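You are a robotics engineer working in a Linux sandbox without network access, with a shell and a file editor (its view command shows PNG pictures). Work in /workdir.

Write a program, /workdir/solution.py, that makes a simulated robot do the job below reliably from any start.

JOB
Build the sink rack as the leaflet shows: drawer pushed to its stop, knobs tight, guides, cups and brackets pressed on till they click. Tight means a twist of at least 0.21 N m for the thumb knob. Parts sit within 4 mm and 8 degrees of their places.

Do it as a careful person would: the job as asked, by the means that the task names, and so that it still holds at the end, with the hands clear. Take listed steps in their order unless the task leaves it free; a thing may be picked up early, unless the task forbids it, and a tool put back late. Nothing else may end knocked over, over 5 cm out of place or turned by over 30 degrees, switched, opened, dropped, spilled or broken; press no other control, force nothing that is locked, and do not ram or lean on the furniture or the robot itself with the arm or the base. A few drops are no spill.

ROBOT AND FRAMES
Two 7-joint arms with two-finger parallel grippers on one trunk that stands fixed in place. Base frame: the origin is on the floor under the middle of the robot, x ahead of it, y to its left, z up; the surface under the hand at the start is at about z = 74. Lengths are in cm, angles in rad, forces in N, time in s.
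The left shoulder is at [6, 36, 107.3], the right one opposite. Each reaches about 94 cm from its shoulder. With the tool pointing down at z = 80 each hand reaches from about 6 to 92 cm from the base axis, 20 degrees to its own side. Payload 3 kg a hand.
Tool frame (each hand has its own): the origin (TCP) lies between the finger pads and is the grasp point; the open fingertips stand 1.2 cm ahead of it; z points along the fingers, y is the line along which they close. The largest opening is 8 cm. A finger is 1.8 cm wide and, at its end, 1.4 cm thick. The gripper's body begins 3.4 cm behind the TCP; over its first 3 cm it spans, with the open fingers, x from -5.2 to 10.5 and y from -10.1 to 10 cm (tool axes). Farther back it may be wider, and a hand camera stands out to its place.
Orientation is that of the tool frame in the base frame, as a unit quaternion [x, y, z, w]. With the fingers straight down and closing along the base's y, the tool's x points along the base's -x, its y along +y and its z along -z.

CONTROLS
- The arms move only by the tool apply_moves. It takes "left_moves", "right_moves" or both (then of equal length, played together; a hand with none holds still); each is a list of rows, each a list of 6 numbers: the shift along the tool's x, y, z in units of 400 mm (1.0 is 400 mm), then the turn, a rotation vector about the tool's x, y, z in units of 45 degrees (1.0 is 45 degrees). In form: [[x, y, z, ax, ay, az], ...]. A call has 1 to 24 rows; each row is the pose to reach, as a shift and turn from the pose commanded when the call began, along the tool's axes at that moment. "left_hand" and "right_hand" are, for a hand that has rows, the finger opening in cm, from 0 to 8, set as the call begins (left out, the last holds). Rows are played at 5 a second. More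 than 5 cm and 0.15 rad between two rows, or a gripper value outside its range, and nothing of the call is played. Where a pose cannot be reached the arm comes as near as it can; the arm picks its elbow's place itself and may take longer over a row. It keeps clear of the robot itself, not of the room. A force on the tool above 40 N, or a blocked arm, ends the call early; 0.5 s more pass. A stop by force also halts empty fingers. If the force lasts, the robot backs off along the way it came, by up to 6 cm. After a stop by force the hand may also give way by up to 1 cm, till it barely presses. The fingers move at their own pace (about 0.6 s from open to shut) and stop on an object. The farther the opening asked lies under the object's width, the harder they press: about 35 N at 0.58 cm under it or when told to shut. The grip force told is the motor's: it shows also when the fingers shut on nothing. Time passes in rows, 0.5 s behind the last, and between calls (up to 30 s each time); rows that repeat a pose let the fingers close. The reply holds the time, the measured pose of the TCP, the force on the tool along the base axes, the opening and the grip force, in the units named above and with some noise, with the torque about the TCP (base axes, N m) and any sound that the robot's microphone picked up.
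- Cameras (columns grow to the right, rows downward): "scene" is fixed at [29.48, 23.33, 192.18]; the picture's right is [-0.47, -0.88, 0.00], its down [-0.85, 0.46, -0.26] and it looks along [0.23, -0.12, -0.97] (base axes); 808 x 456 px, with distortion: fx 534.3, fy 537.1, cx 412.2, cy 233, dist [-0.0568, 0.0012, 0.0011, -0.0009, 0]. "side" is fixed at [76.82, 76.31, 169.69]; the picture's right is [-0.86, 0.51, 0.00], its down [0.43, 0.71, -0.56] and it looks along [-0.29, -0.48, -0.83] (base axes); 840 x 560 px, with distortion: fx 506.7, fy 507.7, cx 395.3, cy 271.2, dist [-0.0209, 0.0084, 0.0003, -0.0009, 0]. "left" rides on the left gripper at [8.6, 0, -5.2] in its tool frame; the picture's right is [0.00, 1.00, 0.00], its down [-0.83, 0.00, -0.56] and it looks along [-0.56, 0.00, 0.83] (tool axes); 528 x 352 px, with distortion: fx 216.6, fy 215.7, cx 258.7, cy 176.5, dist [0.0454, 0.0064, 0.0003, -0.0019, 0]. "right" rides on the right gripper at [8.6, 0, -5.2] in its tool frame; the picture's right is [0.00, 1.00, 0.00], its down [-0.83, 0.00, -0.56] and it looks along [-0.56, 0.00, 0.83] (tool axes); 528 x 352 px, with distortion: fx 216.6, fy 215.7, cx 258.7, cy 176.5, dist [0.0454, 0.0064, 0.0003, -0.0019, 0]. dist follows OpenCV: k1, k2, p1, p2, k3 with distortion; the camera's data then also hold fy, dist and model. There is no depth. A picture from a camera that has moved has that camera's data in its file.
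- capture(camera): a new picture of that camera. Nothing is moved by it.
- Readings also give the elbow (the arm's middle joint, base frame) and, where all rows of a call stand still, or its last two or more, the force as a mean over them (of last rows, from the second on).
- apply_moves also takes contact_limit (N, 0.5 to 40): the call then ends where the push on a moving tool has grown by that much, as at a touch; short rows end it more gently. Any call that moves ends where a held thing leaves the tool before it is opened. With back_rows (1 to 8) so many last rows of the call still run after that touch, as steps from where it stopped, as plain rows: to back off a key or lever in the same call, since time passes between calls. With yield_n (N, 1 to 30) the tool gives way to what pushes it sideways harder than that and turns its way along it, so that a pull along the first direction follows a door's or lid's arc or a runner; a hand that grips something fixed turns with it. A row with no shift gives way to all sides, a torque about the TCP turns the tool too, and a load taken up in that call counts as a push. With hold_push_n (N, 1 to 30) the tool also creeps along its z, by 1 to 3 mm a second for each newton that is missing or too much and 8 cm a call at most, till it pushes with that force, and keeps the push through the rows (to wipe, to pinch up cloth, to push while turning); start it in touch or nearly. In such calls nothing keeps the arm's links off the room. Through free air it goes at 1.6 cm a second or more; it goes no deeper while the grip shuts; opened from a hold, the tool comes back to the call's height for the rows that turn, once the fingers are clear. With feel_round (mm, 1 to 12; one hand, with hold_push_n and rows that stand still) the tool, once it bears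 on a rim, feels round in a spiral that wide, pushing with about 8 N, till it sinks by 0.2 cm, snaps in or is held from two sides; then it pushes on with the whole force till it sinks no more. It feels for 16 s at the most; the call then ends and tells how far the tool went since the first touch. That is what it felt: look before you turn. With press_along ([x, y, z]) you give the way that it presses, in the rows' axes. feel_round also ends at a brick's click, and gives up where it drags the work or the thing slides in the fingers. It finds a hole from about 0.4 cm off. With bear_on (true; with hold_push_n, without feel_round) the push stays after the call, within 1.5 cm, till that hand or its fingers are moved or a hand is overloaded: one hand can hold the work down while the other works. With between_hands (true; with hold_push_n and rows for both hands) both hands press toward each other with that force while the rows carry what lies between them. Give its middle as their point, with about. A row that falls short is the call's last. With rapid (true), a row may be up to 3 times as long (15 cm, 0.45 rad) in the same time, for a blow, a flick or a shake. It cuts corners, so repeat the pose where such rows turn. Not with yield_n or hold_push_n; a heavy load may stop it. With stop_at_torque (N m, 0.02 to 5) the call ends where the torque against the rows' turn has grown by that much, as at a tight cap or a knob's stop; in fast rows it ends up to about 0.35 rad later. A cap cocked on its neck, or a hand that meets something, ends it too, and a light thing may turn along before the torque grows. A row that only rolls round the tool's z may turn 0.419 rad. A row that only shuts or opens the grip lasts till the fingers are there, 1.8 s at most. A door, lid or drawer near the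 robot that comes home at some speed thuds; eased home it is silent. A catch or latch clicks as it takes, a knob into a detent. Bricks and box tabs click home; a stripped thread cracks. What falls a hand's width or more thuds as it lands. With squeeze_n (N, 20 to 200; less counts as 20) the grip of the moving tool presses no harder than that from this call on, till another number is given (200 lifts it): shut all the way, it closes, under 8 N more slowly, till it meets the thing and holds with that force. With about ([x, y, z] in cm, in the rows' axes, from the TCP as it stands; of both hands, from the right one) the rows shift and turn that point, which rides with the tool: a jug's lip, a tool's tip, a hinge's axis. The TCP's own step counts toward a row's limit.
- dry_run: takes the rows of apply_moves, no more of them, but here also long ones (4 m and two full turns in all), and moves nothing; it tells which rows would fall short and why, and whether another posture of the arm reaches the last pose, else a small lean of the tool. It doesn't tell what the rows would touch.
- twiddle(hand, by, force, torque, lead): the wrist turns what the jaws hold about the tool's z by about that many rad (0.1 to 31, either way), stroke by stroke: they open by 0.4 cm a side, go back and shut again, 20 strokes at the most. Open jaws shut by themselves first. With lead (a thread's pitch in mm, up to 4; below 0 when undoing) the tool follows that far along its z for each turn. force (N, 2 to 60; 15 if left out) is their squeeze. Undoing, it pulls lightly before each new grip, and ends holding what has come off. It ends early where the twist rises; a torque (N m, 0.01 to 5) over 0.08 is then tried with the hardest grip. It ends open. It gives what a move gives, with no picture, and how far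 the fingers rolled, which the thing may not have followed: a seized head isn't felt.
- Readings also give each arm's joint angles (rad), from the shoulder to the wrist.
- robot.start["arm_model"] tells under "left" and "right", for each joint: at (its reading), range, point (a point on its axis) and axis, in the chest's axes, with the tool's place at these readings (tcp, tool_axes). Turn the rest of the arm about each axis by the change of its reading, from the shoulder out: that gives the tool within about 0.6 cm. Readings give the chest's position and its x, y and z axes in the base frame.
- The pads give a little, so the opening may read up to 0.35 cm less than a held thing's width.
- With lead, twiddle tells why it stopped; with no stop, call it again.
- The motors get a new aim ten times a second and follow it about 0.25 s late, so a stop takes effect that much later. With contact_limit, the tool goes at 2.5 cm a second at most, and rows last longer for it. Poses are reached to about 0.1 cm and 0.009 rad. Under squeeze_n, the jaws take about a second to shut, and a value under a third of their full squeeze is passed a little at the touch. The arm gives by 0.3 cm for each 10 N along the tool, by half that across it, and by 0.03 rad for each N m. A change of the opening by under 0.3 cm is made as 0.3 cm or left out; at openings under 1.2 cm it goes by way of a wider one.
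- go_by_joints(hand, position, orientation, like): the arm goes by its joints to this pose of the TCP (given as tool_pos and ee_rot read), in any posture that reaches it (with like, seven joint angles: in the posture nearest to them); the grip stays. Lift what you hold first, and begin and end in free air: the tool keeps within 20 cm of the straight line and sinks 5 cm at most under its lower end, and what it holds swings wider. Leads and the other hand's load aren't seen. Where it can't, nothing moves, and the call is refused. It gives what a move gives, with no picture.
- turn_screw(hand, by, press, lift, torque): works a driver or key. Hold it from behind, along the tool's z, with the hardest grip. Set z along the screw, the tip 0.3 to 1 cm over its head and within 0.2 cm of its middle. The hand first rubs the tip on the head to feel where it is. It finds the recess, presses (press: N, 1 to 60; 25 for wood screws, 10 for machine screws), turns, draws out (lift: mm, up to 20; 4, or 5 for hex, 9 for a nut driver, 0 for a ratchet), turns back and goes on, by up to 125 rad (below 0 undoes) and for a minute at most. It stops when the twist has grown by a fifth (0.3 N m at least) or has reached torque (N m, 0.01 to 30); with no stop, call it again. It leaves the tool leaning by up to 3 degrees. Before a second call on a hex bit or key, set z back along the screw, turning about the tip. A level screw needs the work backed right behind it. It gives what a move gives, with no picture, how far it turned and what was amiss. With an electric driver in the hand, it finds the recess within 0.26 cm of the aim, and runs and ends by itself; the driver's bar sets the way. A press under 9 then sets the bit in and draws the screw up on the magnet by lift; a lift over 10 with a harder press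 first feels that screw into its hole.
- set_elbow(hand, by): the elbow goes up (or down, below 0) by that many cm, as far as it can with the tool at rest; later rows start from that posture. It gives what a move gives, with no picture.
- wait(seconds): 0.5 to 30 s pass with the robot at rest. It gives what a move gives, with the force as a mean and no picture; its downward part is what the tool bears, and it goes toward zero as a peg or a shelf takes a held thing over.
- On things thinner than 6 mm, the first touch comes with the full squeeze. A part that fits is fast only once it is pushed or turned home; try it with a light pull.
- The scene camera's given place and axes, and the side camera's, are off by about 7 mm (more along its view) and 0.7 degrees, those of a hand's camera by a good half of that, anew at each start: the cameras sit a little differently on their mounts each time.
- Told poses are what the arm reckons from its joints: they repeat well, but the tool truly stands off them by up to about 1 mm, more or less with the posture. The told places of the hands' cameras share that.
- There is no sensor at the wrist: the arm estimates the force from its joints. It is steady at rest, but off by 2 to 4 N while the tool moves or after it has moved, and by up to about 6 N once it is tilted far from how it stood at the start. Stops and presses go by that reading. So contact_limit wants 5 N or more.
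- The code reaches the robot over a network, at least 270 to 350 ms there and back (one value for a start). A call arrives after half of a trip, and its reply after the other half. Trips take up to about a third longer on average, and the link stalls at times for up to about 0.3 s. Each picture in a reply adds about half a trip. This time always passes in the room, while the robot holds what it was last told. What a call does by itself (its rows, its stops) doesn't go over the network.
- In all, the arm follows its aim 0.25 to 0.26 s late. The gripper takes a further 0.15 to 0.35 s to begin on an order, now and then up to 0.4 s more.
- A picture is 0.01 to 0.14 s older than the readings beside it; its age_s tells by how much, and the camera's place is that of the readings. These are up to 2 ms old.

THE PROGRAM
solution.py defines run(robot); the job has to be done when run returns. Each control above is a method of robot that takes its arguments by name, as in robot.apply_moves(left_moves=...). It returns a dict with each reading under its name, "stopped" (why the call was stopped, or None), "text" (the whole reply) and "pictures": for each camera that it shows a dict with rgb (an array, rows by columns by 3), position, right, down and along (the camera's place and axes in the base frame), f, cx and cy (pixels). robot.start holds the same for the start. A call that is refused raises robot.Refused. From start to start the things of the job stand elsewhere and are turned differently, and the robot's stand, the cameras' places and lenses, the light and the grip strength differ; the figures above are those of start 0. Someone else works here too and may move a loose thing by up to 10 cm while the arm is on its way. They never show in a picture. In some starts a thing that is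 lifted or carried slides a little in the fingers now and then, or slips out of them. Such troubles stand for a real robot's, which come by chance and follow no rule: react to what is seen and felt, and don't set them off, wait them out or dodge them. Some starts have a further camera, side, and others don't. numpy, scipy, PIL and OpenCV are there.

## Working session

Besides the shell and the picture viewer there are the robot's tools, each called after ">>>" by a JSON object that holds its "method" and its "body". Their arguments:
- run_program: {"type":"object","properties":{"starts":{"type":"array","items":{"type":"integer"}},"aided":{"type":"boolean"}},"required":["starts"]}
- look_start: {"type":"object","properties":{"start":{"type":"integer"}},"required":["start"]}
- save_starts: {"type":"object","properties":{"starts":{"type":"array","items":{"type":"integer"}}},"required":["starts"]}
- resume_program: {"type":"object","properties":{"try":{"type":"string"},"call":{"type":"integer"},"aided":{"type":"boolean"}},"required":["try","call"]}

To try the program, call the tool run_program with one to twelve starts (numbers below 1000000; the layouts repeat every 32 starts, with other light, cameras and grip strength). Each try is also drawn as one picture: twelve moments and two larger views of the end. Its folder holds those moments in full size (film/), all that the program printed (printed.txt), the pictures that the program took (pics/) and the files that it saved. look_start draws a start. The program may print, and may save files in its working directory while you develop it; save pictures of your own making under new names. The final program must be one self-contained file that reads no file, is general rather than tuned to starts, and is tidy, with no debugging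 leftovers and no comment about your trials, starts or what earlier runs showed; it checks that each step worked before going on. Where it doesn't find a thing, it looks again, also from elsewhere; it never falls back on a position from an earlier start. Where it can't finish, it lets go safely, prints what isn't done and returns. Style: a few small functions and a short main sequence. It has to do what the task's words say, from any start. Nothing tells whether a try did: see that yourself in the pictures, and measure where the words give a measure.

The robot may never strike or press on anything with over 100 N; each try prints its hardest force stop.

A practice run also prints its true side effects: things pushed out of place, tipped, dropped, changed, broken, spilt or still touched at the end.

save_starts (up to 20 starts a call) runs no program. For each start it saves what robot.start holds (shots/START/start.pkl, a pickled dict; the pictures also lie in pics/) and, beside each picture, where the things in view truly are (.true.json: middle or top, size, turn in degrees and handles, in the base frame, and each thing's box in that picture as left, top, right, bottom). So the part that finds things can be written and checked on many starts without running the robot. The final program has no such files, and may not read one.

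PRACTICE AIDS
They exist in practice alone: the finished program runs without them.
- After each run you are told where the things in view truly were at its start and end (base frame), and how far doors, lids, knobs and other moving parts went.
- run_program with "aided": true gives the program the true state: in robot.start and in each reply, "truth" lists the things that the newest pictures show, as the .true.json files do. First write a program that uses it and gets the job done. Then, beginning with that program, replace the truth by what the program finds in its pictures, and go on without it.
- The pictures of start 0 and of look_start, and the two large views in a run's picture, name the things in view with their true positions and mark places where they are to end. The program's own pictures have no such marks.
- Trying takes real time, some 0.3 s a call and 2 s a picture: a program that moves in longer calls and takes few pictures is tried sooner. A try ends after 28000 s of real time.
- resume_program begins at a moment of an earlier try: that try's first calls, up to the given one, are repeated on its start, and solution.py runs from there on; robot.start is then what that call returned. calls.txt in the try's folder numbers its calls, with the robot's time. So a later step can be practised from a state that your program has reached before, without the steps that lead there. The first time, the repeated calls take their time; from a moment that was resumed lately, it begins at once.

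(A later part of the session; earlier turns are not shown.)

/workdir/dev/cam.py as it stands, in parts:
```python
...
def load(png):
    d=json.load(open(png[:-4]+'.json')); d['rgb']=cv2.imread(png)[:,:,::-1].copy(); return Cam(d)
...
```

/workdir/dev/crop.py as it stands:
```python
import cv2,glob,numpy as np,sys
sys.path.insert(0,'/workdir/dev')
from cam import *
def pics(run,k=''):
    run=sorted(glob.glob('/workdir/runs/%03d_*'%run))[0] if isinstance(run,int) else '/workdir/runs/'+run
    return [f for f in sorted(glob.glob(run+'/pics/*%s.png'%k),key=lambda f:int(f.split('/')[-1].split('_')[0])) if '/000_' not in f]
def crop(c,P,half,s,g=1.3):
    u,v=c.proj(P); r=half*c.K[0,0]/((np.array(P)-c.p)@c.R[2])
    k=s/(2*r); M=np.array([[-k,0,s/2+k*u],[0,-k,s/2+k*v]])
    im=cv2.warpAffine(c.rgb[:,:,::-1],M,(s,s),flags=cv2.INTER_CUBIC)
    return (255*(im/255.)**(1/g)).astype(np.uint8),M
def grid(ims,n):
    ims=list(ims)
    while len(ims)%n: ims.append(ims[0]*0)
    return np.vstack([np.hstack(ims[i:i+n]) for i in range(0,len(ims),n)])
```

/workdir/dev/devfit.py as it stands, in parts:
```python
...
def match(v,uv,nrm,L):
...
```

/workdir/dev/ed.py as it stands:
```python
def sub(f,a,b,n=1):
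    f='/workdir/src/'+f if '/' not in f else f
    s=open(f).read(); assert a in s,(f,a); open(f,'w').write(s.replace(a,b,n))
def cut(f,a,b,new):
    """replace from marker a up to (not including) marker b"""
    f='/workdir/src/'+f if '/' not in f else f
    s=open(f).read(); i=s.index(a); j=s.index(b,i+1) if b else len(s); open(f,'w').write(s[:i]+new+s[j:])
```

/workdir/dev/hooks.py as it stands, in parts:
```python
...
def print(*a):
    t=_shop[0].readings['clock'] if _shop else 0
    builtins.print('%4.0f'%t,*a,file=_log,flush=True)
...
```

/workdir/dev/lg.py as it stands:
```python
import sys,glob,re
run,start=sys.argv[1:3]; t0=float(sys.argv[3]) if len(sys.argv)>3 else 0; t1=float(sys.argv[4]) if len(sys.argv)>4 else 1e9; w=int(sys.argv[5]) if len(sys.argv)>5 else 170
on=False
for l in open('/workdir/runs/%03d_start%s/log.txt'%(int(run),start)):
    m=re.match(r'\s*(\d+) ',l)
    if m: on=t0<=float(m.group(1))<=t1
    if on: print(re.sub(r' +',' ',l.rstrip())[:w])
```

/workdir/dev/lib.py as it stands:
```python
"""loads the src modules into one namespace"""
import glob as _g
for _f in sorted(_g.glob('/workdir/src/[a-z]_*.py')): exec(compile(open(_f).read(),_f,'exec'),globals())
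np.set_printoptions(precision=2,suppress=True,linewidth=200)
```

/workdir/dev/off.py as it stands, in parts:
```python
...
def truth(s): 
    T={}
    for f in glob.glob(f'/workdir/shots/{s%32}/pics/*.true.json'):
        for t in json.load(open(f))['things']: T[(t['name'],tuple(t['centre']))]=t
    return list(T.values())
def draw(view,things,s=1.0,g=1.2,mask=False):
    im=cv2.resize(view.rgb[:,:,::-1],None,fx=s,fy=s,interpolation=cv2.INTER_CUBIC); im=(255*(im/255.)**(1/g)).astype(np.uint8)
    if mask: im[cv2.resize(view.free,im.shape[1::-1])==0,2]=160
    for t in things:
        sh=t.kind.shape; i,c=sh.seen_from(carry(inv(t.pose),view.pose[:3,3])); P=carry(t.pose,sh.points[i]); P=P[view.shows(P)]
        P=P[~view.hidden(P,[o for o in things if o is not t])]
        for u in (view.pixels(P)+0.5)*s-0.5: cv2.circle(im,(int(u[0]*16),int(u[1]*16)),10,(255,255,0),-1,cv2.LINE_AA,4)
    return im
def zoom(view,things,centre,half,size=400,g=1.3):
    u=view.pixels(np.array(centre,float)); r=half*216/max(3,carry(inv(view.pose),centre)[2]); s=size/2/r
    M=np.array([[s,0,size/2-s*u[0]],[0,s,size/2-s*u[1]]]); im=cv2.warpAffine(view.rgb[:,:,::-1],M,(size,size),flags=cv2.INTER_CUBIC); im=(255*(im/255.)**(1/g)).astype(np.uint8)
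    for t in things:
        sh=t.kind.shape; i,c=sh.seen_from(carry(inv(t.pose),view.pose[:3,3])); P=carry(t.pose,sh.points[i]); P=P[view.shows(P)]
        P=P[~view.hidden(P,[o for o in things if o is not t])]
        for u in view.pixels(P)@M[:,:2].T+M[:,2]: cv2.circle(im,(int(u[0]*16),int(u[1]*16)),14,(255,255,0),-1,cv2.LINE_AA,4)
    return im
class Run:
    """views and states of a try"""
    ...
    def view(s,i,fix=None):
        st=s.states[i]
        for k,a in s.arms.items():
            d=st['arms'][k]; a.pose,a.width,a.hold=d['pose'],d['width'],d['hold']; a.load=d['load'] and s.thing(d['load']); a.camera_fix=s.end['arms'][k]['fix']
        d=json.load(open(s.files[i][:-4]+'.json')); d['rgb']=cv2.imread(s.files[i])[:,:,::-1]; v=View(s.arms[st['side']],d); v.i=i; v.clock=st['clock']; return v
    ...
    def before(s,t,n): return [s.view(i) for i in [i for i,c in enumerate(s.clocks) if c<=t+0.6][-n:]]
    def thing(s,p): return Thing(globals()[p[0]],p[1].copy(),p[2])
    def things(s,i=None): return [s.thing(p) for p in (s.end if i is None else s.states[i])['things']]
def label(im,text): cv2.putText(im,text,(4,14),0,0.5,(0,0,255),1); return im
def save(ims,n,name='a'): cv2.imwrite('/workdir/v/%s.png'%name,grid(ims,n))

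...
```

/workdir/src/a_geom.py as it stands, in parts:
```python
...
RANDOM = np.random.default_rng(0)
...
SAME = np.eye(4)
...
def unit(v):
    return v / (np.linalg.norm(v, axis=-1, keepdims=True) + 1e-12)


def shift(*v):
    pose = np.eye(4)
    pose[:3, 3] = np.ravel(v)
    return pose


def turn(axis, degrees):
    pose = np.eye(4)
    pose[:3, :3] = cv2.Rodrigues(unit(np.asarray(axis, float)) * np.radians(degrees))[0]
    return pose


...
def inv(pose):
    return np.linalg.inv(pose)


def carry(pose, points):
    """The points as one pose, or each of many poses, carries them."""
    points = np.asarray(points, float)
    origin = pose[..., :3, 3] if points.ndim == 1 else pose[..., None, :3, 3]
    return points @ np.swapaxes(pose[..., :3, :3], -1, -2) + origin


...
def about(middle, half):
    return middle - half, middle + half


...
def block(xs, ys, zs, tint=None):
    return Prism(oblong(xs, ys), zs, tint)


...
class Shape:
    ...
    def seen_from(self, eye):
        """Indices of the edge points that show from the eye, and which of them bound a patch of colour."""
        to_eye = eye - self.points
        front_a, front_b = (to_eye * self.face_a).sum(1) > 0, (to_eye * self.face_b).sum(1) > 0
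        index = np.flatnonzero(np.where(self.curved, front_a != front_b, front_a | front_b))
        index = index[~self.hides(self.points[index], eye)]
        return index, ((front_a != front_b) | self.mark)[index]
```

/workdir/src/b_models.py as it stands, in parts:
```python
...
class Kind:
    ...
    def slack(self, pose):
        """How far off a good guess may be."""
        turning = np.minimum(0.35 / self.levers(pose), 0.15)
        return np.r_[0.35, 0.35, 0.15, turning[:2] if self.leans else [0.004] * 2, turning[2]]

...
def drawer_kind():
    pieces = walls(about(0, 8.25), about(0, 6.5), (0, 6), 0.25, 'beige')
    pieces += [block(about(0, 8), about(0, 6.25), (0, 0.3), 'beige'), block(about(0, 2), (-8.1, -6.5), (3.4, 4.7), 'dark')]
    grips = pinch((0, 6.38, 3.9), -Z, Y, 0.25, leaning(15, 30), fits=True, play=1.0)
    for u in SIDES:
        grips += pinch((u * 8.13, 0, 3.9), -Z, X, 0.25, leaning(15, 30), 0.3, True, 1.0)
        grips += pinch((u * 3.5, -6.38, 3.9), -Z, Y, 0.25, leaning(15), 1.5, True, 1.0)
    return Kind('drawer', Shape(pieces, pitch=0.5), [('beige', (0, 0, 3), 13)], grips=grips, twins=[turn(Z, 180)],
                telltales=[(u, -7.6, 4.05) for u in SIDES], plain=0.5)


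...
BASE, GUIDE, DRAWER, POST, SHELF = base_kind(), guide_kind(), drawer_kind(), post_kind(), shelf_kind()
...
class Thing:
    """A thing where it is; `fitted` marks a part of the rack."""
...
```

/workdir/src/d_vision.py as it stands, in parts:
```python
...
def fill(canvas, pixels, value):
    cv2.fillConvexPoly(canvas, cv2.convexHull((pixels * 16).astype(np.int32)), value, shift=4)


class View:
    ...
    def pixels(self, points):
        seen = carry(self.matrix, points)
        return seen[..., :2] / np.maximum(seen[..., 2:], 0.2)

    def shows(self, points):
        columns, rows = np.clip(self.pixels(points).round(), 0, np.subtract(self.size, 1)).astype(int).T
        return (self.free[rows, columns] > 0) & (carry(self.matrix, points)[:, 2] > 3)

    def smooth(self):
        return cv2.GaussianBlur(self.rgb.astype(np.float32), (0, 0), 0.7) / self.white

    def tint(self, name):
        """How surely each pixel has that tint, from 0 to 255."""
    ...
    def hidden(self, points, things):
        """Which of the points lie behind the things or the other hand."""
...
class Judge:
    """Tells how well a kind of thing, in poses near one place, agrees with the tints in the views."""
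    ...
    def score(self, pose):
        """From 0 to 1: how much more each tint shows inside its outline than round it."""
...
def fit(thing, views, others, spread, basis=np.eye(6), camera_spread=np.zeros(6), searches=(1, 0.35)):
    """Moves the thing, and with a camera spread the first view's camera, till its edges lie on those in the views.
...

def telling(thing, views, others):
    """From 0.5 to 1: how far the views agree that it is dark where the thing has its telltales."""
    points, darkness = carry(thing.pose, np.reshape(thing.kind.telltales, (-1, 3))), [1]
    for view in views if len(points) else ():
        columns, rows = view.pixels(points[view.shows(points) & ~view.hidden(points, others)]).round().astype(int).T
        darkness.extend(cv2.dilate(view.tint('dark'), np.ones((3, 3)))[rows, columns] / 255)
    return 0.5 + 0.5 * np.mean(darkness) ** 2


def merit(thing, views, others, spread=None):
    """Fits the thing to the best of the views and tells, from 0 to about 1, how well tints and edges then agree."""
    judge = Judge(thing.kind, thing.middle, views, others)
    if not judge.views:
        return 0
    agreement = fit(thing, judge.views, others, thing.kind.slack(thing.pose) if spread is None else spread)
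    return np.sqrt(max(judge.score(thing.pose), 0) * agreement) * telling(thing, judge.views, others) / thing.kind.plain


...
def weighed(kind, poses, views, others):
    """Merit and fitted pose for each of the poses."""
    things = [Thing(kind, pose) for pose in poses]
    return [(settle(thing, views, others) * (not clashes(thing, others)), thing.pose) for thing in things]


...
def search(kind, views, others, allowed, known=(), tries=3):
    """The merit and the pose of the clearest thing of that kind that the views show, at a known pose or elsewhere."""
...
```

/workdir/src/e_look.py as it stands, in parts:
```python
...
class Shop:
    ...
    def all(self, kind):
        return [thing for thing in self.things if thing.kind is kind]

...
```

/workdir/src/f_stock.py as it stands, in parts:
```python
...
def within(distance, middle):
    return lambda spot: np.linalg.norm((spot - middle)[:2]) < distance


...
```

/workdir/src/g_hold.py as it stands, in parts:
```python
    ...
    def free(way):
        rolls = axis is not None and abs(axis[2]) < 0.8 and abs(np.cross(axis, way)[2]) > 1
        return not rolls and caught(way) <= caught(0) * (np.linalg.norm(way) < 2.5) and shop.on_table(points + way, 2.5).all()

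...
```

```bash
cd /workdir/dev; cat > t_dr.py <<'E'
from off import *
ims=[]
for s,t,n in ((31,180,2),(31,918,1),(26,832,2),(0,674,1),(24,633,2),(25,798,1)):
    r=Run(21,s); vs=r.before(t,n); th=r.things(min(vs[-1].i+1,len(r.states)-1)); d=[x for x in th if x.kind is DRAWER][0]; ot=[x for x in th if x is not d]
    j=Judge(DRAWER,d.middle,vs,ot); ag=fit(d,j.views,ot,DRAWER.slack(d.pose))
    print(s,t,'score',round(j.score(d.pose),2),'agree',round(ag,2),'tell',round(telling(d,vs,ot),2))
    for v in vs: ims.append(label(draw(v,[d],1.0),'%d %d'%(s,t)))
save(ims,3)
E
python t_dr.py
```

```text
31 180 score 0.4 agree 0.36 tell 0.68
31 918 score 0.19 agree 0.45 tell 0.56
26 832 score 0.44 agree 0.32 tell 0.68Traceback (most recent call last):
  File "/workdir/dev/t_dr.py", line 4, in <module>
    r=Run(21,s); vs=r.before(t,n); th=r.things(min(vs[-1].i+1,len(r.states)-1)); d=[x for x in th if x.kind is DRAWER][0]; ot=[x for x in th if x is not d]
                                                                                   ~~~~~~~~~~~~~~~~~~~~~~~~~~~~~~~~~~~^^^
IndexError: list index out of range
```

View /workdir/v/a.png

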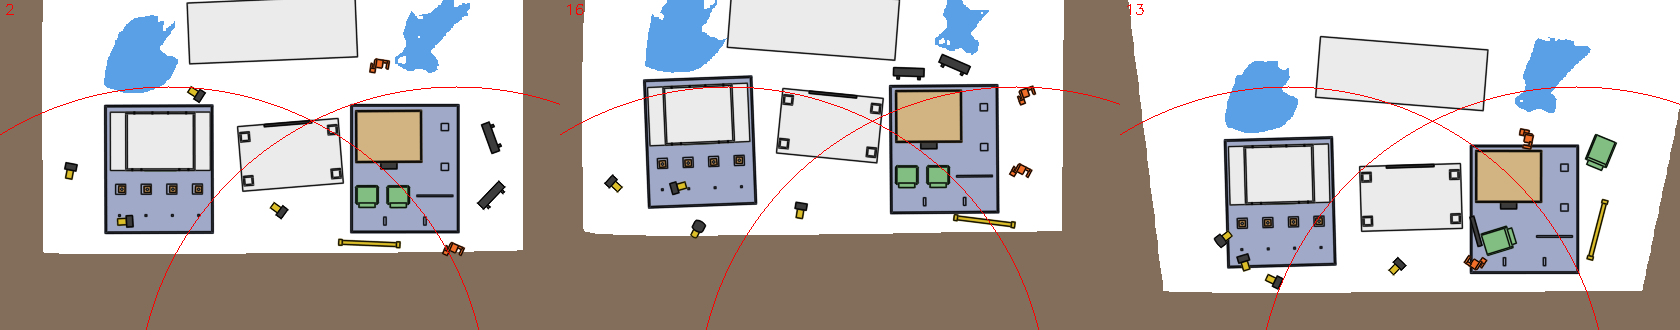

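```bash
cd /workdir/dev; sed -i 's/th=r.things(min(vs\[-1\].i+1,len(r.states)-1))/th=r.things(vs[-1].i)/' t_dr.py; python t_dr.py
```

```text
31 180 score 0.4 agree 0.36 tell 0.68
31 918 score 0.19 agree 0.45 tell 0.56
26 832 score 0.43 agree 0.32 tell 0.68
0 674 score 0.37 agree 0.46 tell 0.56
24 633 score 0.43 agree 0.41 tell 0.68
25 798 score 0.37 agree 0.32 tell 0.56
```

View /workdir/v/a.png

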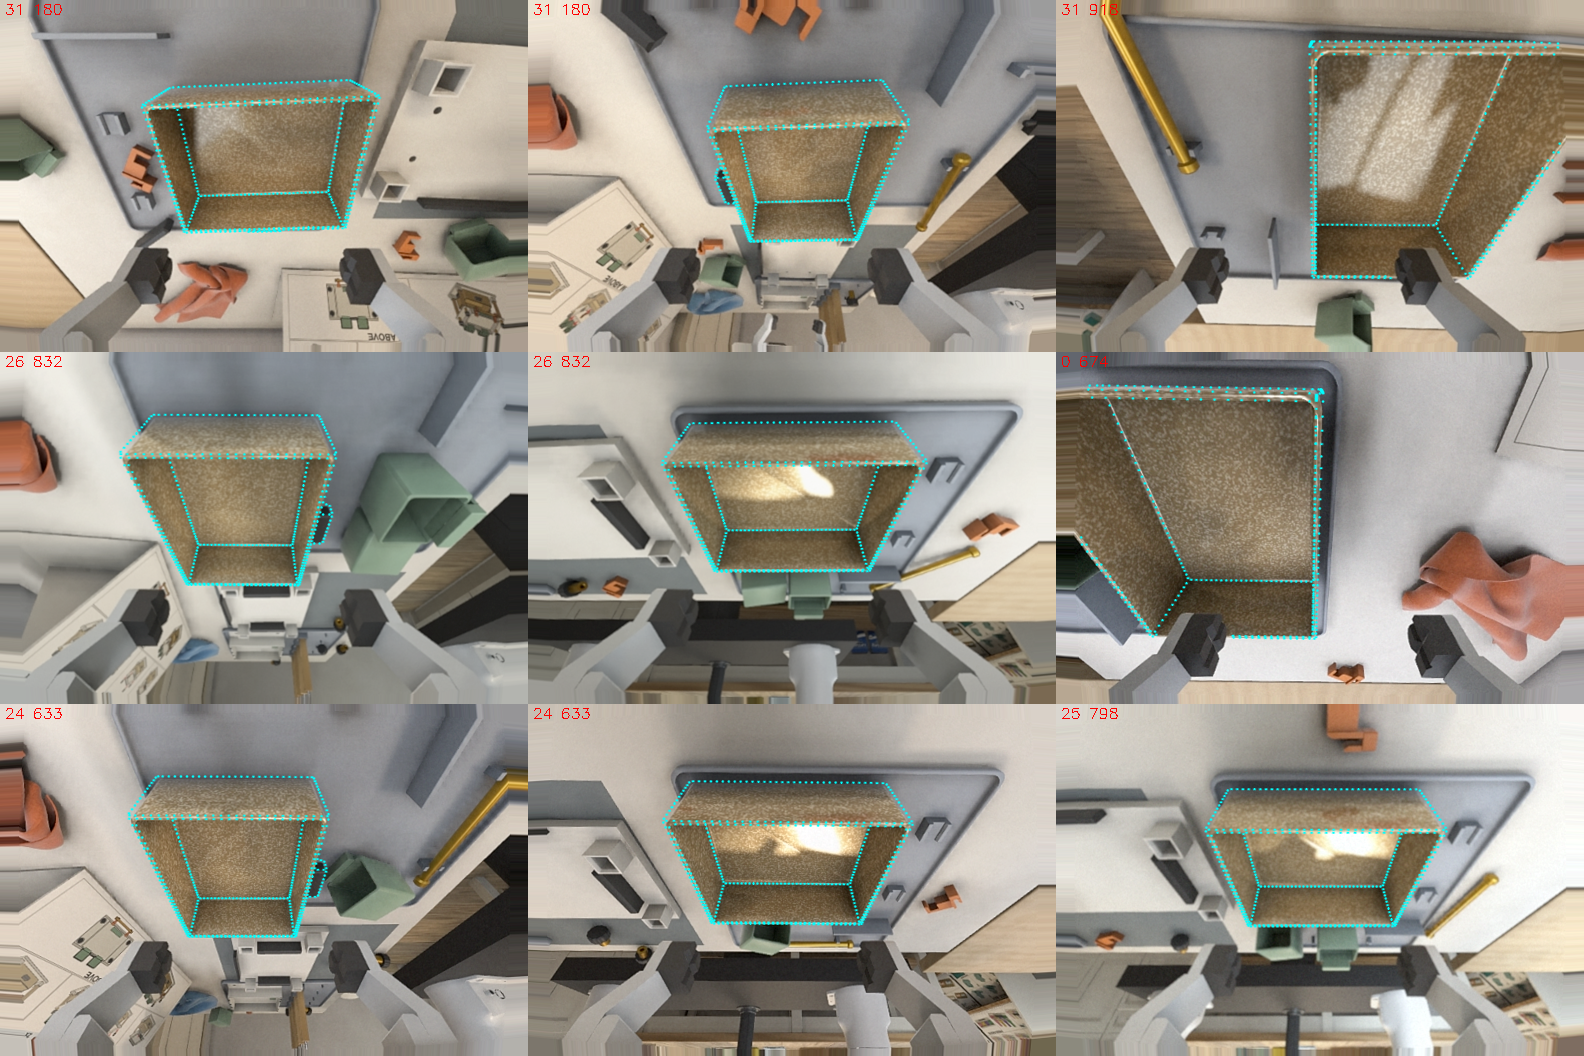

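```bash
cd /workdir/dev; cat > t_dr2.py <<'E'
from off import *
import re
def hsl(v):
    red, green, blue = cv2.split(np.log(v.smooth() + 0.02)); s,h=cv2.cartToPolar(red-green,green-blue,angleInDegrees=True); return h,s,np.exp(green)
ims=[]
for s in (0,2,10,13,16,21,24,25,26,28,30,31):
    r=Run(21,s); vs=[r.view(i) for i in range(12)]
    if s==10: d=Thing(DRAWER,shift(60.4,-11.8,74.4)); 
    else: d=[x for x in r.things(40) if x.kind is DRAWER][0]
    H=[]
    for v in vs:
        m=np.zeros(v.free.shape,np.uint8); P=carry(d.pose,np.array([(x,y,6) for x in(-5,5) for y in(-5,5)],float))
        if not v.shows(P).all(): continue
        fill(m,v.pixels(P),1); h,sa,l=hsl(v); H.append(np.c_[h[m>0],sa[m>0],l[m>0],v.tint('beige')[m>0]/255])
    H=np.vstack(H); print(s,len(H),np.percentile(H[:,0],[5,50,95]).round(),np.percentile(H[:,1],[5,25,50,75,95]).round(2),np.percentile(H[:,2],[5,50,95]).round(2),H[:,3].mean().round(2))
    if s in(10,24):
        for v in sorted(vs,key=lambda v:np.linalg.norm(v.eye-d.middle))[:3]: ims+= [draw(v,[],0.75),cv2.resize(cv2.cvtColor(v.tint('beige'),8),None,fx=.75,fy=.75)]
save(ims,4)
E
python t_dr2.py
```

```text
0 19799 [ 54.  63. 208.] [0.01 0.02 0.14 0.24 0.38] [0.35 0.9  1.12] 0.48
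2 7458 [60. 63. 68.] [0.15 0.25 0.29 0.36 0.49] [0.31 0.58 0.89] 0.82
10 18712 [ 58.  62. 232.] [0.07 0.17 0.28 0.34 0.51] [0.28 0.66 1.13] 0.62
13 13596 [ 60.  71. 278.] [0.02 0.04 0.09 0.23 0.37] [0.41 1.13 1.18] 0.39
16 3949 [59. 62. 64.] [0.18 0.24 0.27 0.3  0.34] [0.37 0.54 0.89] 0.94
21 7236 [58. 62. 66.] [0.15 0.22 0.27 0.32 0.42] [0.32 0.5  0.85] 0.87
24 13537 [ 54.  65. 242.] [0.02 0.05 0.11 0.25 0.37] [0.4  1.02 1.16] 0.42
25 7870 [58. 62. 67.] [0.13 0.19 0.26 0.33 0.45] [0.29 0.58 0.98] 0.84
26 11867 [60. 63. 70.] [0.11 0.19 0.22 0.26 0.38] [0.33 0.74 1.04] 0.87
28 4194 [ 61.  64. 241.] [0.05 0.17 0.21 0.24 0.28] [0.69 0.94 1.28] 0.83
30 7582 [62. 64. 66.] [0.24 0.28 0.31 0.36 0.44] [0.31 0.55 0.65] 0.88
31 32799 [59. 62. 67.] [0.17 0.23 0.28 0.34 0.41] [0.38 0.7  0.96] 0.94
```

View /workdir/v/a.png

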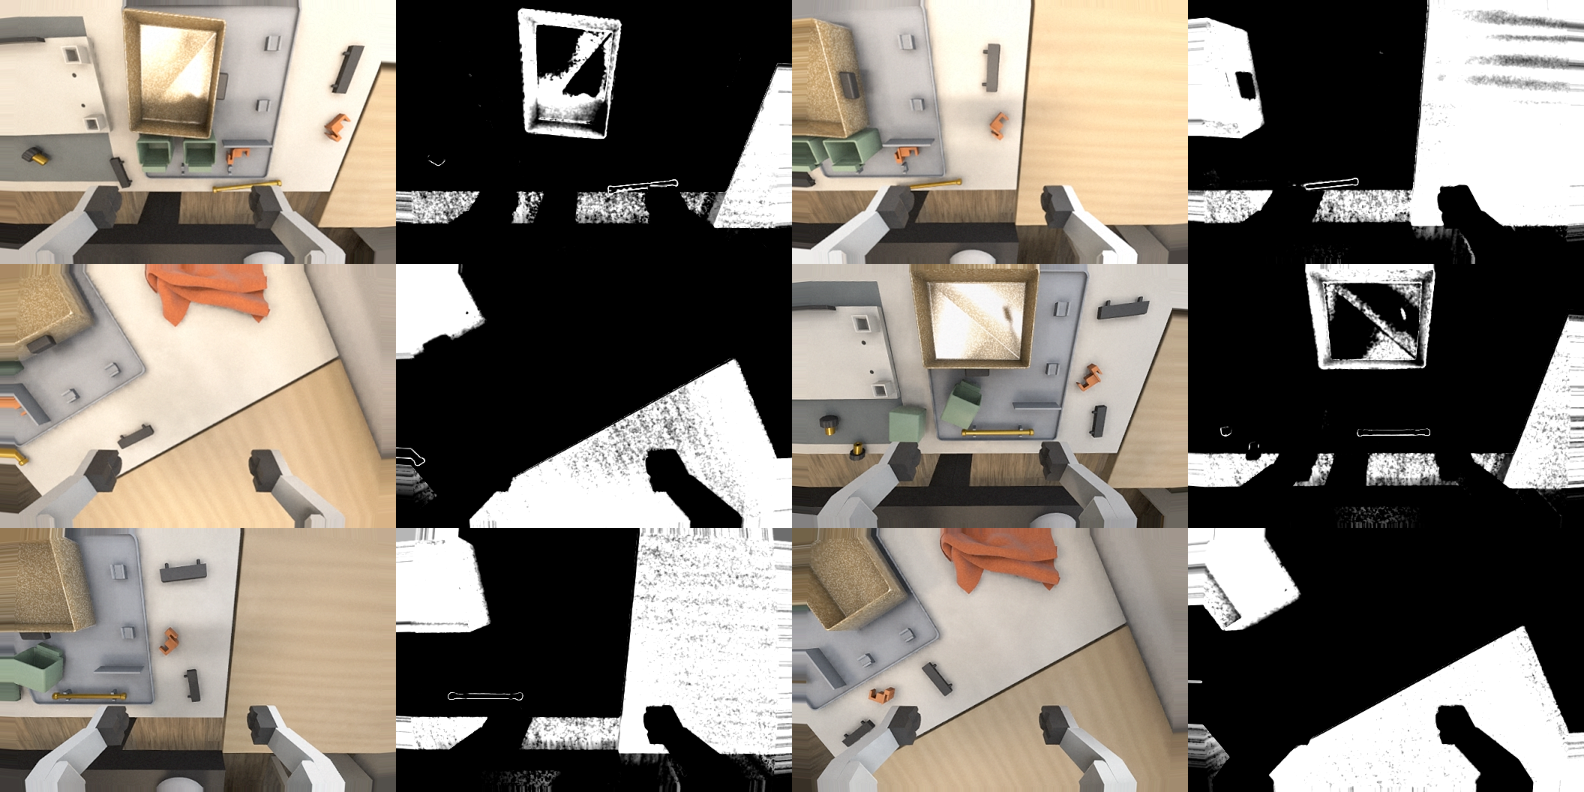

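```bash
cd /workdir/dev; python - <<'E'
from ed import *
sub('b_models.py',"block(about(0, 2), (-8.1, -6.5), (3.4, 4.7), 'dark')]","block(about(0, 2), (-8.1, -6.5), (3.4, 4.7))]")
cut('d_vision.py','def telling(','def merit(','''def telling(thing, views, others):
    """From 0.5 to 1: how far the views agree that it is dark where the thing has its telltales."""
    points, darkness = carry(thing.pose, np.reshape(thing.kind.telltales, (-1, 3))), [0.75]
    for view in views if len(points) else ():
        open_to_view = view.shows(points) & ~view.hidden(points + unit(view.eye - points), [thing, *others])
        columns, rows = view.pixels(points[open_to_view]).round().astype(int).T
        darkness.extend(cv2.dilate(view.tint('dark'), np.ones((3, 3)))[rows, columns] / 255)
    return 0.5 + 0.5 * np.mean(darkness) ** 2 if len(points) else 1


''')
E
cat > t_dr3.py <<'E'
from off import *
import re,sys
for run in (17,18,21):
  for dr in sorted(glob.glob('/workdir/runs/%03d_start*'%run)):
    s=int(dr.split('start')[-1]); r=Run(run,s); vs=[r.view(i) for i in range(12)]
    for a in r.arms.values(): a.camera_fix=SAME
    t=time.time(); w,p=search(DRAWER,vs,[],lambda x:30<x[0]<95 and -45<x[1]<20); tr=[x for x in truth(s) if 'drawer' in x['name']]
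    c=carry(p,DRAWER.shape.middle); out='%d %d survey %.2f %s yaw %.0f true %s %.0f'%(run,s,w,c.round(1),np.degrees(np.arctan2(p[1,0],p[0,0])),tr and tr[0]['centre'],tr and tr[0].get('turn_deg',tr[0].get('turn',0)) or 0)
    for l in open(dr+'/log.txt'):
        m=re.match(r'\s*(\d+) inspect drawer \[.*?\] (\d)',l)
        if m:
            vs=r.before(float(m.group(1)),int(m.group(2))); th=r.things(vs[-1].i); ot=[x for x in th if x.kind is not DRAWER]
            out+='  | %.2f %.2f'%tuple(x[0] for x in weighed(DRAWER,[p,p@turn(Z,180)],vs,ot))
    print(out,flush=True)
E
python t_dr3.py; python -c "
from off import *
print(truth(10)[:3])"
```

```text
17 12 survey 1.12 [ 57.7 -29.   77.1] yaw -90 true [57.7, -29.0, 77.4] 0  | 0.84 0.71
17 14 survey 0.64 [ 62.5 -13.7  77. ] yaw -90 true [62.7, -14.0, 77.4] 0  | 0.94 0.79
17 15 survey 1.01 [ 67.9 -18.9  77. ] yaw -90 true [67.7, -19.0, 77.4] 0  | 1.04 0.89
17 18 survey 0.82 [ 59.2 -23.3  77. ] yaw 91 true [57.7, -24.0, 77.4] 0  | 0.62 0.73
17 19 survey 0.80 [ 73.8 -13.6  77. ] yaw 90 true [72.7, -14.0, 77.4] 0  | 0.81 0.95
17 20 survey 0.80 [ 74.4 -13.9  77. ] yaw 90 true [72.7, -14.0, 77.4] 0  | 0.84 1.00
17 22 survey 0.84 [ 67.4 -13.8  77. ] yaw -90 true [67.7, -14.0, 77.4] 0  | 1.02 0.87
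17 23 survey 0.84 [ 74.  -24.2  77. ] yaw 90 true [72.7, -24.0, 77.4] 0  | 0.81 0.96
17 4 survey 0.88 [ 62.7 -14.   77. ] yaw -90 true [62.7, -14.0, 77.4] 0  | 0.98 0.84
17 6 survey 0.68 [ 58.5 -18.9  77. ] yaw 91 true [57.7, -19.0, 77.4] 0  | 0.77 0.89
17 7 survey 0.83 [ 67.4 -19.   77.4] yaw -90 true [67.7, -19.0, 77.4] 0  | 1.04 1.02
17 9 survey 0.85 [ 72.8 -18.3  77. ] yaw -90 true [72.7, -19.0, 77.4] 0  | 0.87 0.77
[{'name': 'rack base', 'centre': [58.3, 13.7, 75.9], 'size': [25.2, 16.2, 3.8], 'yaw': -88.0, 'tilt': 0, 'foot_top_z': [74.0, 77.8], 'box': [-21, 96, 217, 213]}, {'name': 'rack drawer', 'centre': [60.2, -13.1, 77.4], 'size': [16.5, 14.6, 6.0], 'yaw': -5.0, 'tilt': 0, 'foot_top_z': [74.4, 80.4], 'box': [-21, 158, 21, 241]}, {'name': 'rack post', 'centre': [50.3, 52.6, 81.4], 'size': [1.6, 1.6, 14.1], 'yaw': -90.0, 'tilt': 0, 'foot_top_z': [74.4, 88.5], 'box': [399, 97, 516, 161]}]Traceback (most recent call last):
  File "/workdir/dev/t_dr3.py", line 5, in <module>
    s=int(dr.split('start')[-1]); r=Run(run,s); vs=[r.view(i) for i in range(12)]
                                                    ~~~~~~^^^
  File "/workdir/dev/off.py", line 49, in view
    st=s.states[i]
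       ~~~~~~~~^^^
IndexError: list index out of range
```

```bash
cd /workdir/dev; python lg.py 21 13 150 900 110 | grep -E "guide" | head -50; python -c "
from off import *
print([ (t['centre'],t['yaw'],t['tilt'],t['size']) for t in truth(13) if 'guide' in t['name']])"
```

```text
 276 inspect guide [ 42.8 -32. 74.9] 2 0.47 [0.1 0.3]
 295 inspect guide [ 42.8 -32. 74.9] 2 0.76 [0.1 3.9]
 311 inspect guide [ 42.8 -32. 75. ] 3 0.59 [0.1 3.9]
 327 inspect guide [ 67. -10.1 75.4] 2 0.33 [0.1 6.2]
 341 inspect guide [ 67. -10.1 75.4] 2 0.5 [ 11.3 117.7]
 361 inspect guide [68.2 0.9 74.1] 3 0.44 [0.5 8.3]
 361 gather guide 0.86 [ 42.8 -32. 74.9]
 379 inspect guide [ 42.8 -32. 74.9] 2 0.54 [0. 4.7]
 388 inspect guide [ 42.8 -32. 75. ] 2 0.7 [ 0.1 13.6]
 403 inspect guide [ 42.8 -32. 74.9] 3 0.58 [0.1 8.9]
 403 gather guide 0.61 [ 49.8 -11. 75.6]
 421 inspect guide [ 49.8 -11. 75.6] 2 0.7 [0.2 1.3]
 421 gather guide 0.51 [58.9 38.2 74.5]
 445 inspect guide [58.9 38.2 74.5] 2 0.57 [ 2. 179.9]
 456 inspect guide [58.1 38.2 74.8] 2 0.48 [ 0.4 32.4]
 474 inspect guide [58.3 38.3 74.8] 3 0.42 [0.4 7.9]
 474 gather guide 0.46 [72. 29.5 76.2]
 496 inspect guide [72. 29.5 76.2] 2 0.4 [ 2.3 172.4]
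 510 inspect guide [72. 29.5 76.2] 2 0.45 [ 2.4 173.3]
 525 inspect guide [72.3 29.7 74.5] 3 0.34 [ 0.6 20.1]
 540 inspect guide [ 49.8 -10.9 75.8] 2 0.54 [0.1 0.3]
 554 inspect guide [ 49.8 -10.9 75.7] 2 0.57 [0.1 0.3]
 571 inspect guide [ 49.8 -10.9 75.8] 3 0.6 [0.1 0.3]
 571 the guide is not where it was
 596 gather guide 0.81 [ 42.7 -32.1 74.9]
 609 inspect guide [ 42.7 -32.1 74.9] 2 0.46 [0.1 0.3]
 618 inspect guide [ 42.8 -32. 74.9] 2 0.69 [0.1 5.1]
 633 inspect guide [ 42.8 -31.9 74.8] 3 0.55 [0.1 5.1]
 633 gather guide 0.56 [71.4 27.4 75.7]
 650 inspect guide [71.4 27.4 75.7] 2 0.37 [ 2.1 174.1]
 659 inspect guide [71.4 27.4 75.7] 2 0.3 [ 0.9 13.9]
 659 gather guide 0.66 [56.8 19.7 76. ]
 673 inspect guide [56.8 19.7 76. ] 2 0.29 [ 13.3 100.5]
 687 inspect guide [56.8 19.7 76. ] 2 0.37 [ 13.1 101.8]
 764 gather guide 0.45 [ 49.7 -10.5 75.9]
 779 inspect guide [ 49.7 -10.5 75.9] 2 0.45 [ 0.4 18. ]
 793 inspect guide [ 49.6 -10.3 75.7] 2 0.5 [0.1 2.9]
 813 inspect guide [ 49.7 -10.3 75.7] 3 0.42 [ 1.7 77.8]
 813 gather guide 0.69 [ 42.8 -32. 74.9]
 830 inspect guide [ 42.8 -32. 74.9] 2 0.51 [0. 0.7]
 838 inspect guide [ 42.8 -32. 74.9] 2 0.79 [0.1 8.5]
 863 inspect guide [ 42.8 -31.9 74.9] 3 0.46 [0.1 8.5]
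 863 gather guide 0.37 [72.3 29.5 75. ]
 863 a guide is nowhere to be seen
[([49.8, -10.9, 75.8], -75.0, 0, [1.0, 7.6, 2.8]), ([42.8, -32.0, 74.9], -34.0, 90, [1.0, 7.6, 2.8])]
```

```bash
cd /workdir/dev; cat > t_g.py <<'E'
from off import *
r=Run(21,13); ims=[]
for t,n,c in ((276,2,(42.8,-32,74.9)),(311,3,(42.8,-32,74.9)),(540,2,(49.8,-10.9,75.8)),(571,3,(49.8,-10.9,75.8))):
    vs=r.before(t,n); th=r.things(vs[-1].i); d=min((x for x in th if x.kind is GUIDE),key=lambda x:np.linalg.norm(x.middle-c)); ot=[x for x in th if x is not d]
    j=Judge(GUIDE,d.middle,vs,ot); ag=fit(d,j.views,ot,GUIDE.slack(d.pose))
    print(t,'score',round(j.score(d.pose),2),'agree',round(ag,2),'tell',round(telling(d,vs,ot),2))
    for v in vs:
        ims.append(label(zoom(v,[],d.middle,7,300,1.0),'%d'%t)); rgb=v.rgb; tt=v.tint('dark'); v.rgb=cv2.cvtColor(tt,8); ims.append(zoom(v,[d],d.middle,7,300)); v.rgb=rgb
save(ims,6)
E
python t_g.py
```

```text
276 score 0.26 agree 0.34 tell 0.95
311 score 0.36 agree 0.38 tell 0.96
540 score 0.34 agree 0.39 tell 0.78
571 score 0.35 agree 0.44 tell 0.88
```

View /workdir/v/a.png

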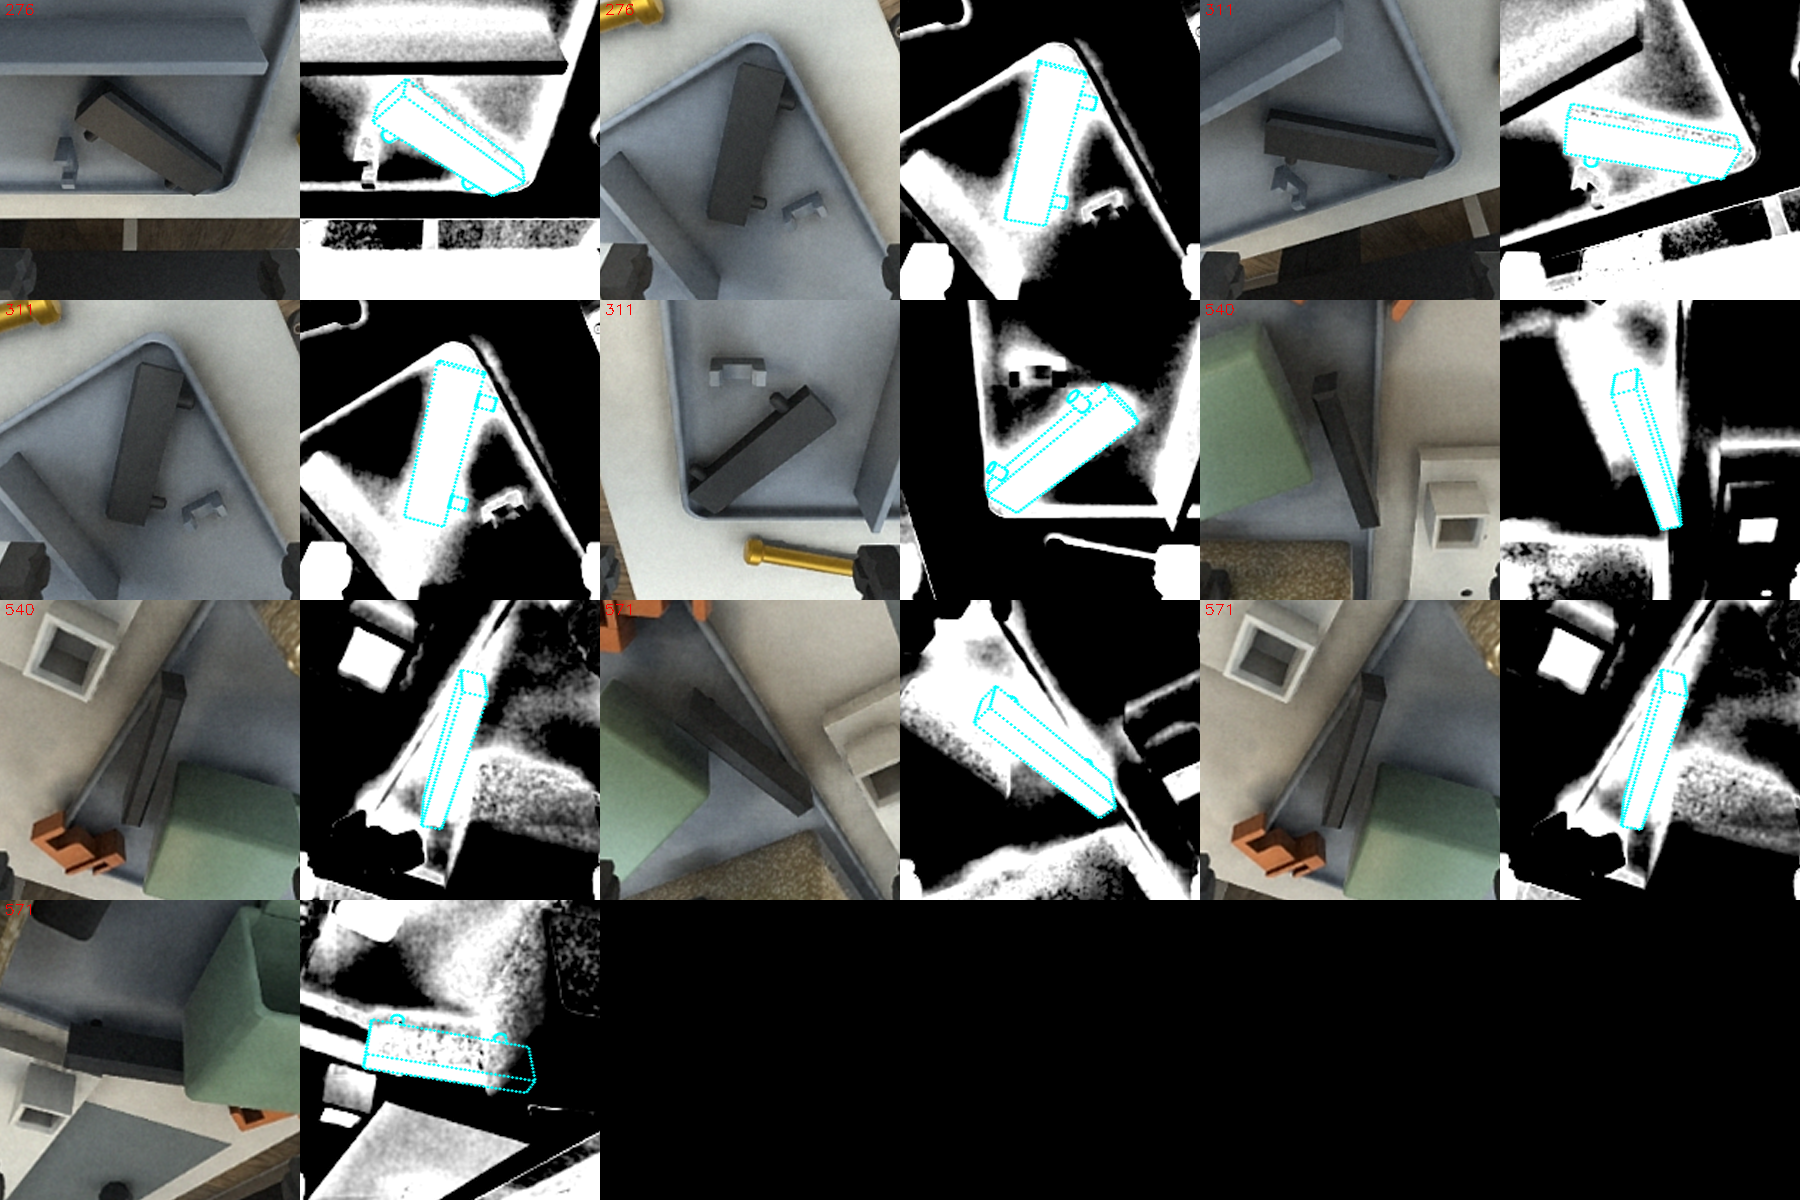

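```bash
cd /workdir/dev; cat > t_g2.py <<'E'
"""dataset of guide sightings: (run,start,view indices,pose,label)"""
from off import *
import re,sys
data=[]
for run in (17,21):
  for dr in sorted(glob.glob('/workdir/runs/%03d_start*'%run)):
    s=int(dr.split('start')[-1]); r=Run(run,s); tr=np.array([t['centre'] for t in truth(s) if 'guide' in t['name']]); neg=0
    for l in open(dr+'/log.txt'):
        m=re.match(r'\s*(\d+) inspect (\w+) \[(.*?)\] (\d) ([\d.]+)',l)
        if not m or m.group(4)=='0': continue
        t=float(m.group(1)); c=np.array(m.group(3).split(),float); vs=r.before(t,int(m.group(4))); th=r.things(vs[-1].i)
        if m.group(2)=='guide':
            d=min((x for x in th if x.kind is GUIDE),key=lambda x:np.linalg.norm(x.middle-c)); true=np.linalg.norm(tr-d.middle,axis=1).min()<0.8
            if not true and t>330 and s!=13: continue
            data.append((run,s,t,[v.i for v in vs],d.pose,int(true),[(k.name,x.pose) for x in th if x is not d for k in [x.kind]]))
        elif t<330 and neg<3 and m.group(2) in('cup','rod','knob') and RANDOM.random()<0.6:
            near=within(14,c); w,p=search(GUIDE,vs,th,lambda x:near(x) and np.linalg.norm(tr-x,axis=1).min()>4,tries=1); neg+=1
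            if p is not None: data.append((run,s,t,[v.i for v in vs],p,-1,None))
    print(run,s,len(data),flush=True)
pickle.dump(data,open('/workdir/v/guides.pkl','wb'))
E
time python t_g2.py | tail -3
```

```text
21 28 192
21 30 199
21 31 204
real	2m9.252s
user	2m24.674s
sys	0m1.031s
```

```bash
cd /workdir/dev; cat > t_g3.py <<'E'
from off import *
import sys
data=pickle.load(open('/workdir/v/guides.pkl','rb')); rows=[]; last=None
def logc(thing,views,others):
    """log contrast across the outline: share of outline points with lighter outside"""
    out=[]
    for v in views:
        sh=thing.kind.shape; i,b=sh.seen_from(carry(inv(thing.pose),v.eye)); i=i[b]; P=carry(thing.pose,sh.points[i]); k=v.shows(P)&~v.hidden(P,others); i,P=i[k],P[k]
        if not len(P): continue
        u=v.pixels(P); al=unit(v.pixels(P+0.01*sh.along[i]@thing.pose[:3,:3].T)-u); ac=al[:,::-1]*(1,-1)
        o=v.pixels(P+0.01*sh.outward[i]@thing.pose[:3,:3].T)-u; ac*=np.sign((ac*o).sum(1))[:,None]
        L=np.log(v.smooth()+0.03); f=lambda q:cv2.remap(L,q[None].astype(np.float32),None,cv2.INTER_LINEAR,borderMode=cv2.BORDER_REPLICATE)[0]
        out.append(f(u+2*ac)-f(u-2*ac))
    d=np.vstack(out) if out else np.zeros((1,3)); return np.clip(d[:,2]/0.25,-1,1).mean()
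for run,s,t,idx,pose,lab,_ in data:
    if last!=(run,s): r=Run(run,s); last=(run,s)
    vs=[r.view(i) for i in idx]; th=r.things(idx[-1]); d=Thing(GUIDE,pose); ot=[x for x in th if not(x.kind is GUIDE and np.linalg.norm(x.middle-d.middle)<0.5)]
    j=Judge(GUIDE,d.middle,vs,ot)
    if not j.views: continue
    ag=fit(d,j.views,ot,GUIDE.slack(d.pose)); sc=max(0,j.score(d.pose)); te=telling(d,vs,ot)
    rows.append((run,s,t,len(vs),lab,sc,ag,te,np.sqrt(sc*ag)*te/0.63,logc(d,vs,ot)))
R=np.array(rows); np.save('/workdir/v/g3.npy',R)
P=R[R[:,4]==1]; N=R[R[:,4]<1]; print(len(P),len(N))
print('true low'); print(P[np.argsort(P[:,8])][:22]); print('false high'); print(N[np.argsort(-N[:,8])][:16]); print(np.percentile(P[:,5:],[10,50,90],axis=0))
E
time python t_g3.py
```

```text
104 100
true low
[[  21.     13.   1270.      2.      1.      0.35    0.1     0.78    0.23    0.55]
 [  21.     13.    813.      3.      1.      0.36    0.2     0.83    0.36    0.37]
 [  17.     18.    550.      3.      1.      0.48    0.12    0.96    0.36    0.52]
 [  21.     13.    779.      2.      1.      0.44    0.17    0.94    0.4     0.51]
 [  21.     13.   1194.      3.      1.      0.2     0.36    0.96    0.41    0.68]
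 [  17.     18.    589.      3.      1.      0.47    0.17    0.96    0.43    0.6 ]
 [  21.     13.    863.      3.      1.      0.22    0.37    0.96    0.43    0.67]
 [  21.     13.    609.      2.      1.      0.23    0.36    0.95    0.43    0.62]
 [  17.     18.    630.      3.      1.      0.45    0.18    0.96    0.44    0.53]
 [  21.     13.   1544.      2.      1.      0.35    0.36    0.78    0.44    0.78]
 [  21.     13.    554.      2.      1.      0.36    0.36    0.78    0.44    0.79]
 [  21.     13.    276.      2.      1.      0.26    0.34    0.95    0.45    0.73]
 [  21.     13.    540.      2.      1.      0.34    0.38    0.78    0.45    0.71]
 [  17.     18.    525.      2.      1.      0.48    0.19    0.95    0.45    0.54]
 [  21.     13.   1160.      2.      1.      0.28    0.32    0.95    0.45    0.84]
 [  21.     13.   1464.      3.      1.      0.23    0.39    0.96    0.46    0.72]
 [  17.     18.    607.      2.      1.      0.41    0.23    0.95    0.46    0.09]
 [  21.     13.   1707.      3.      1.      0.24    0.4     0.96    0.48    0.7 ]
 [  21.     13.    830.      2.      1.      0.27    0.37    0.95    0.48    0.71]
 [  21.     13.   1531.      2.      1.      0.34    0.44    0.78    0.48    0.67]
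 [  21.     13.    953.      2.      1.      0.26    0.4     0.95    0.49    0.74]
 [  21.     13.    793.      2.      1.      0.43    0.25    0.94    0.49    0.41]]
false high
[[  21.     13.   1510.      3.      0.      0.58    0.22    0.95    0.54    0.36]
 [  21.     21.    229.      2.     -1.      0.62    0.22    0.92    0.54    0.38]
 [  21.     13.   1235.      2.      0.      0.56    0.16    0.95    0.45    0.18]
 [  21.     30.    278.      2.     -1.      0.48    0.18    0.94    0.44    0.43]
 [  21.     13.    361.      3.      0.      0.62    0.12    0.96    0.42    0.19]
 [  21.      0.    250.      2.     -1.      0.55    0.15    0.88    0.41    0.31]
 [  17.      7.    187.      2.     -1.      0.49    0.22    0.78    0.41    0.5 ]
 [  21.     13.    341.      2.      0.      0.48    0.16    0.9     0.39    0.61]
 [  21.     21.    237.      2.     -1.      0.62    0.1     0.95    0.37    0.79]
 [  21.     13.    248.      2.     -1.      0.4     0.15    0.95    0.37    0.37]
 [  17.      9.    178.      2.     -1.      0.47    0.21    0.7     0.35    0.57]
 [  17.     18.    202.      2.     -1.      0.47    0.13    0.89    0.35    0.42]
 [  17.      6.    241.      1.     -1.      0.56    0.18    0.69    0.34    0.4 ]
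 [  17.     22.    266.      2.      0.      0.53    0.1     0.92    0.34    0.61]
 [  21.     13.   1298.      3.      0.      0.53    0.09    0.96    0.34    0.26]
 [  21.     13.    327.      2.      0.      0.5     0.1     0.95    0.33    0.41]]
[[0.32 0.25 0.84 0.44 0.64]
 [0.67 0.37 0.95 0.73 0.79]
 [0.85 0.5  0.96 0.87 0.92]]
real	0m37.338s
user	0m47.560s
sys	0m2.709s
```

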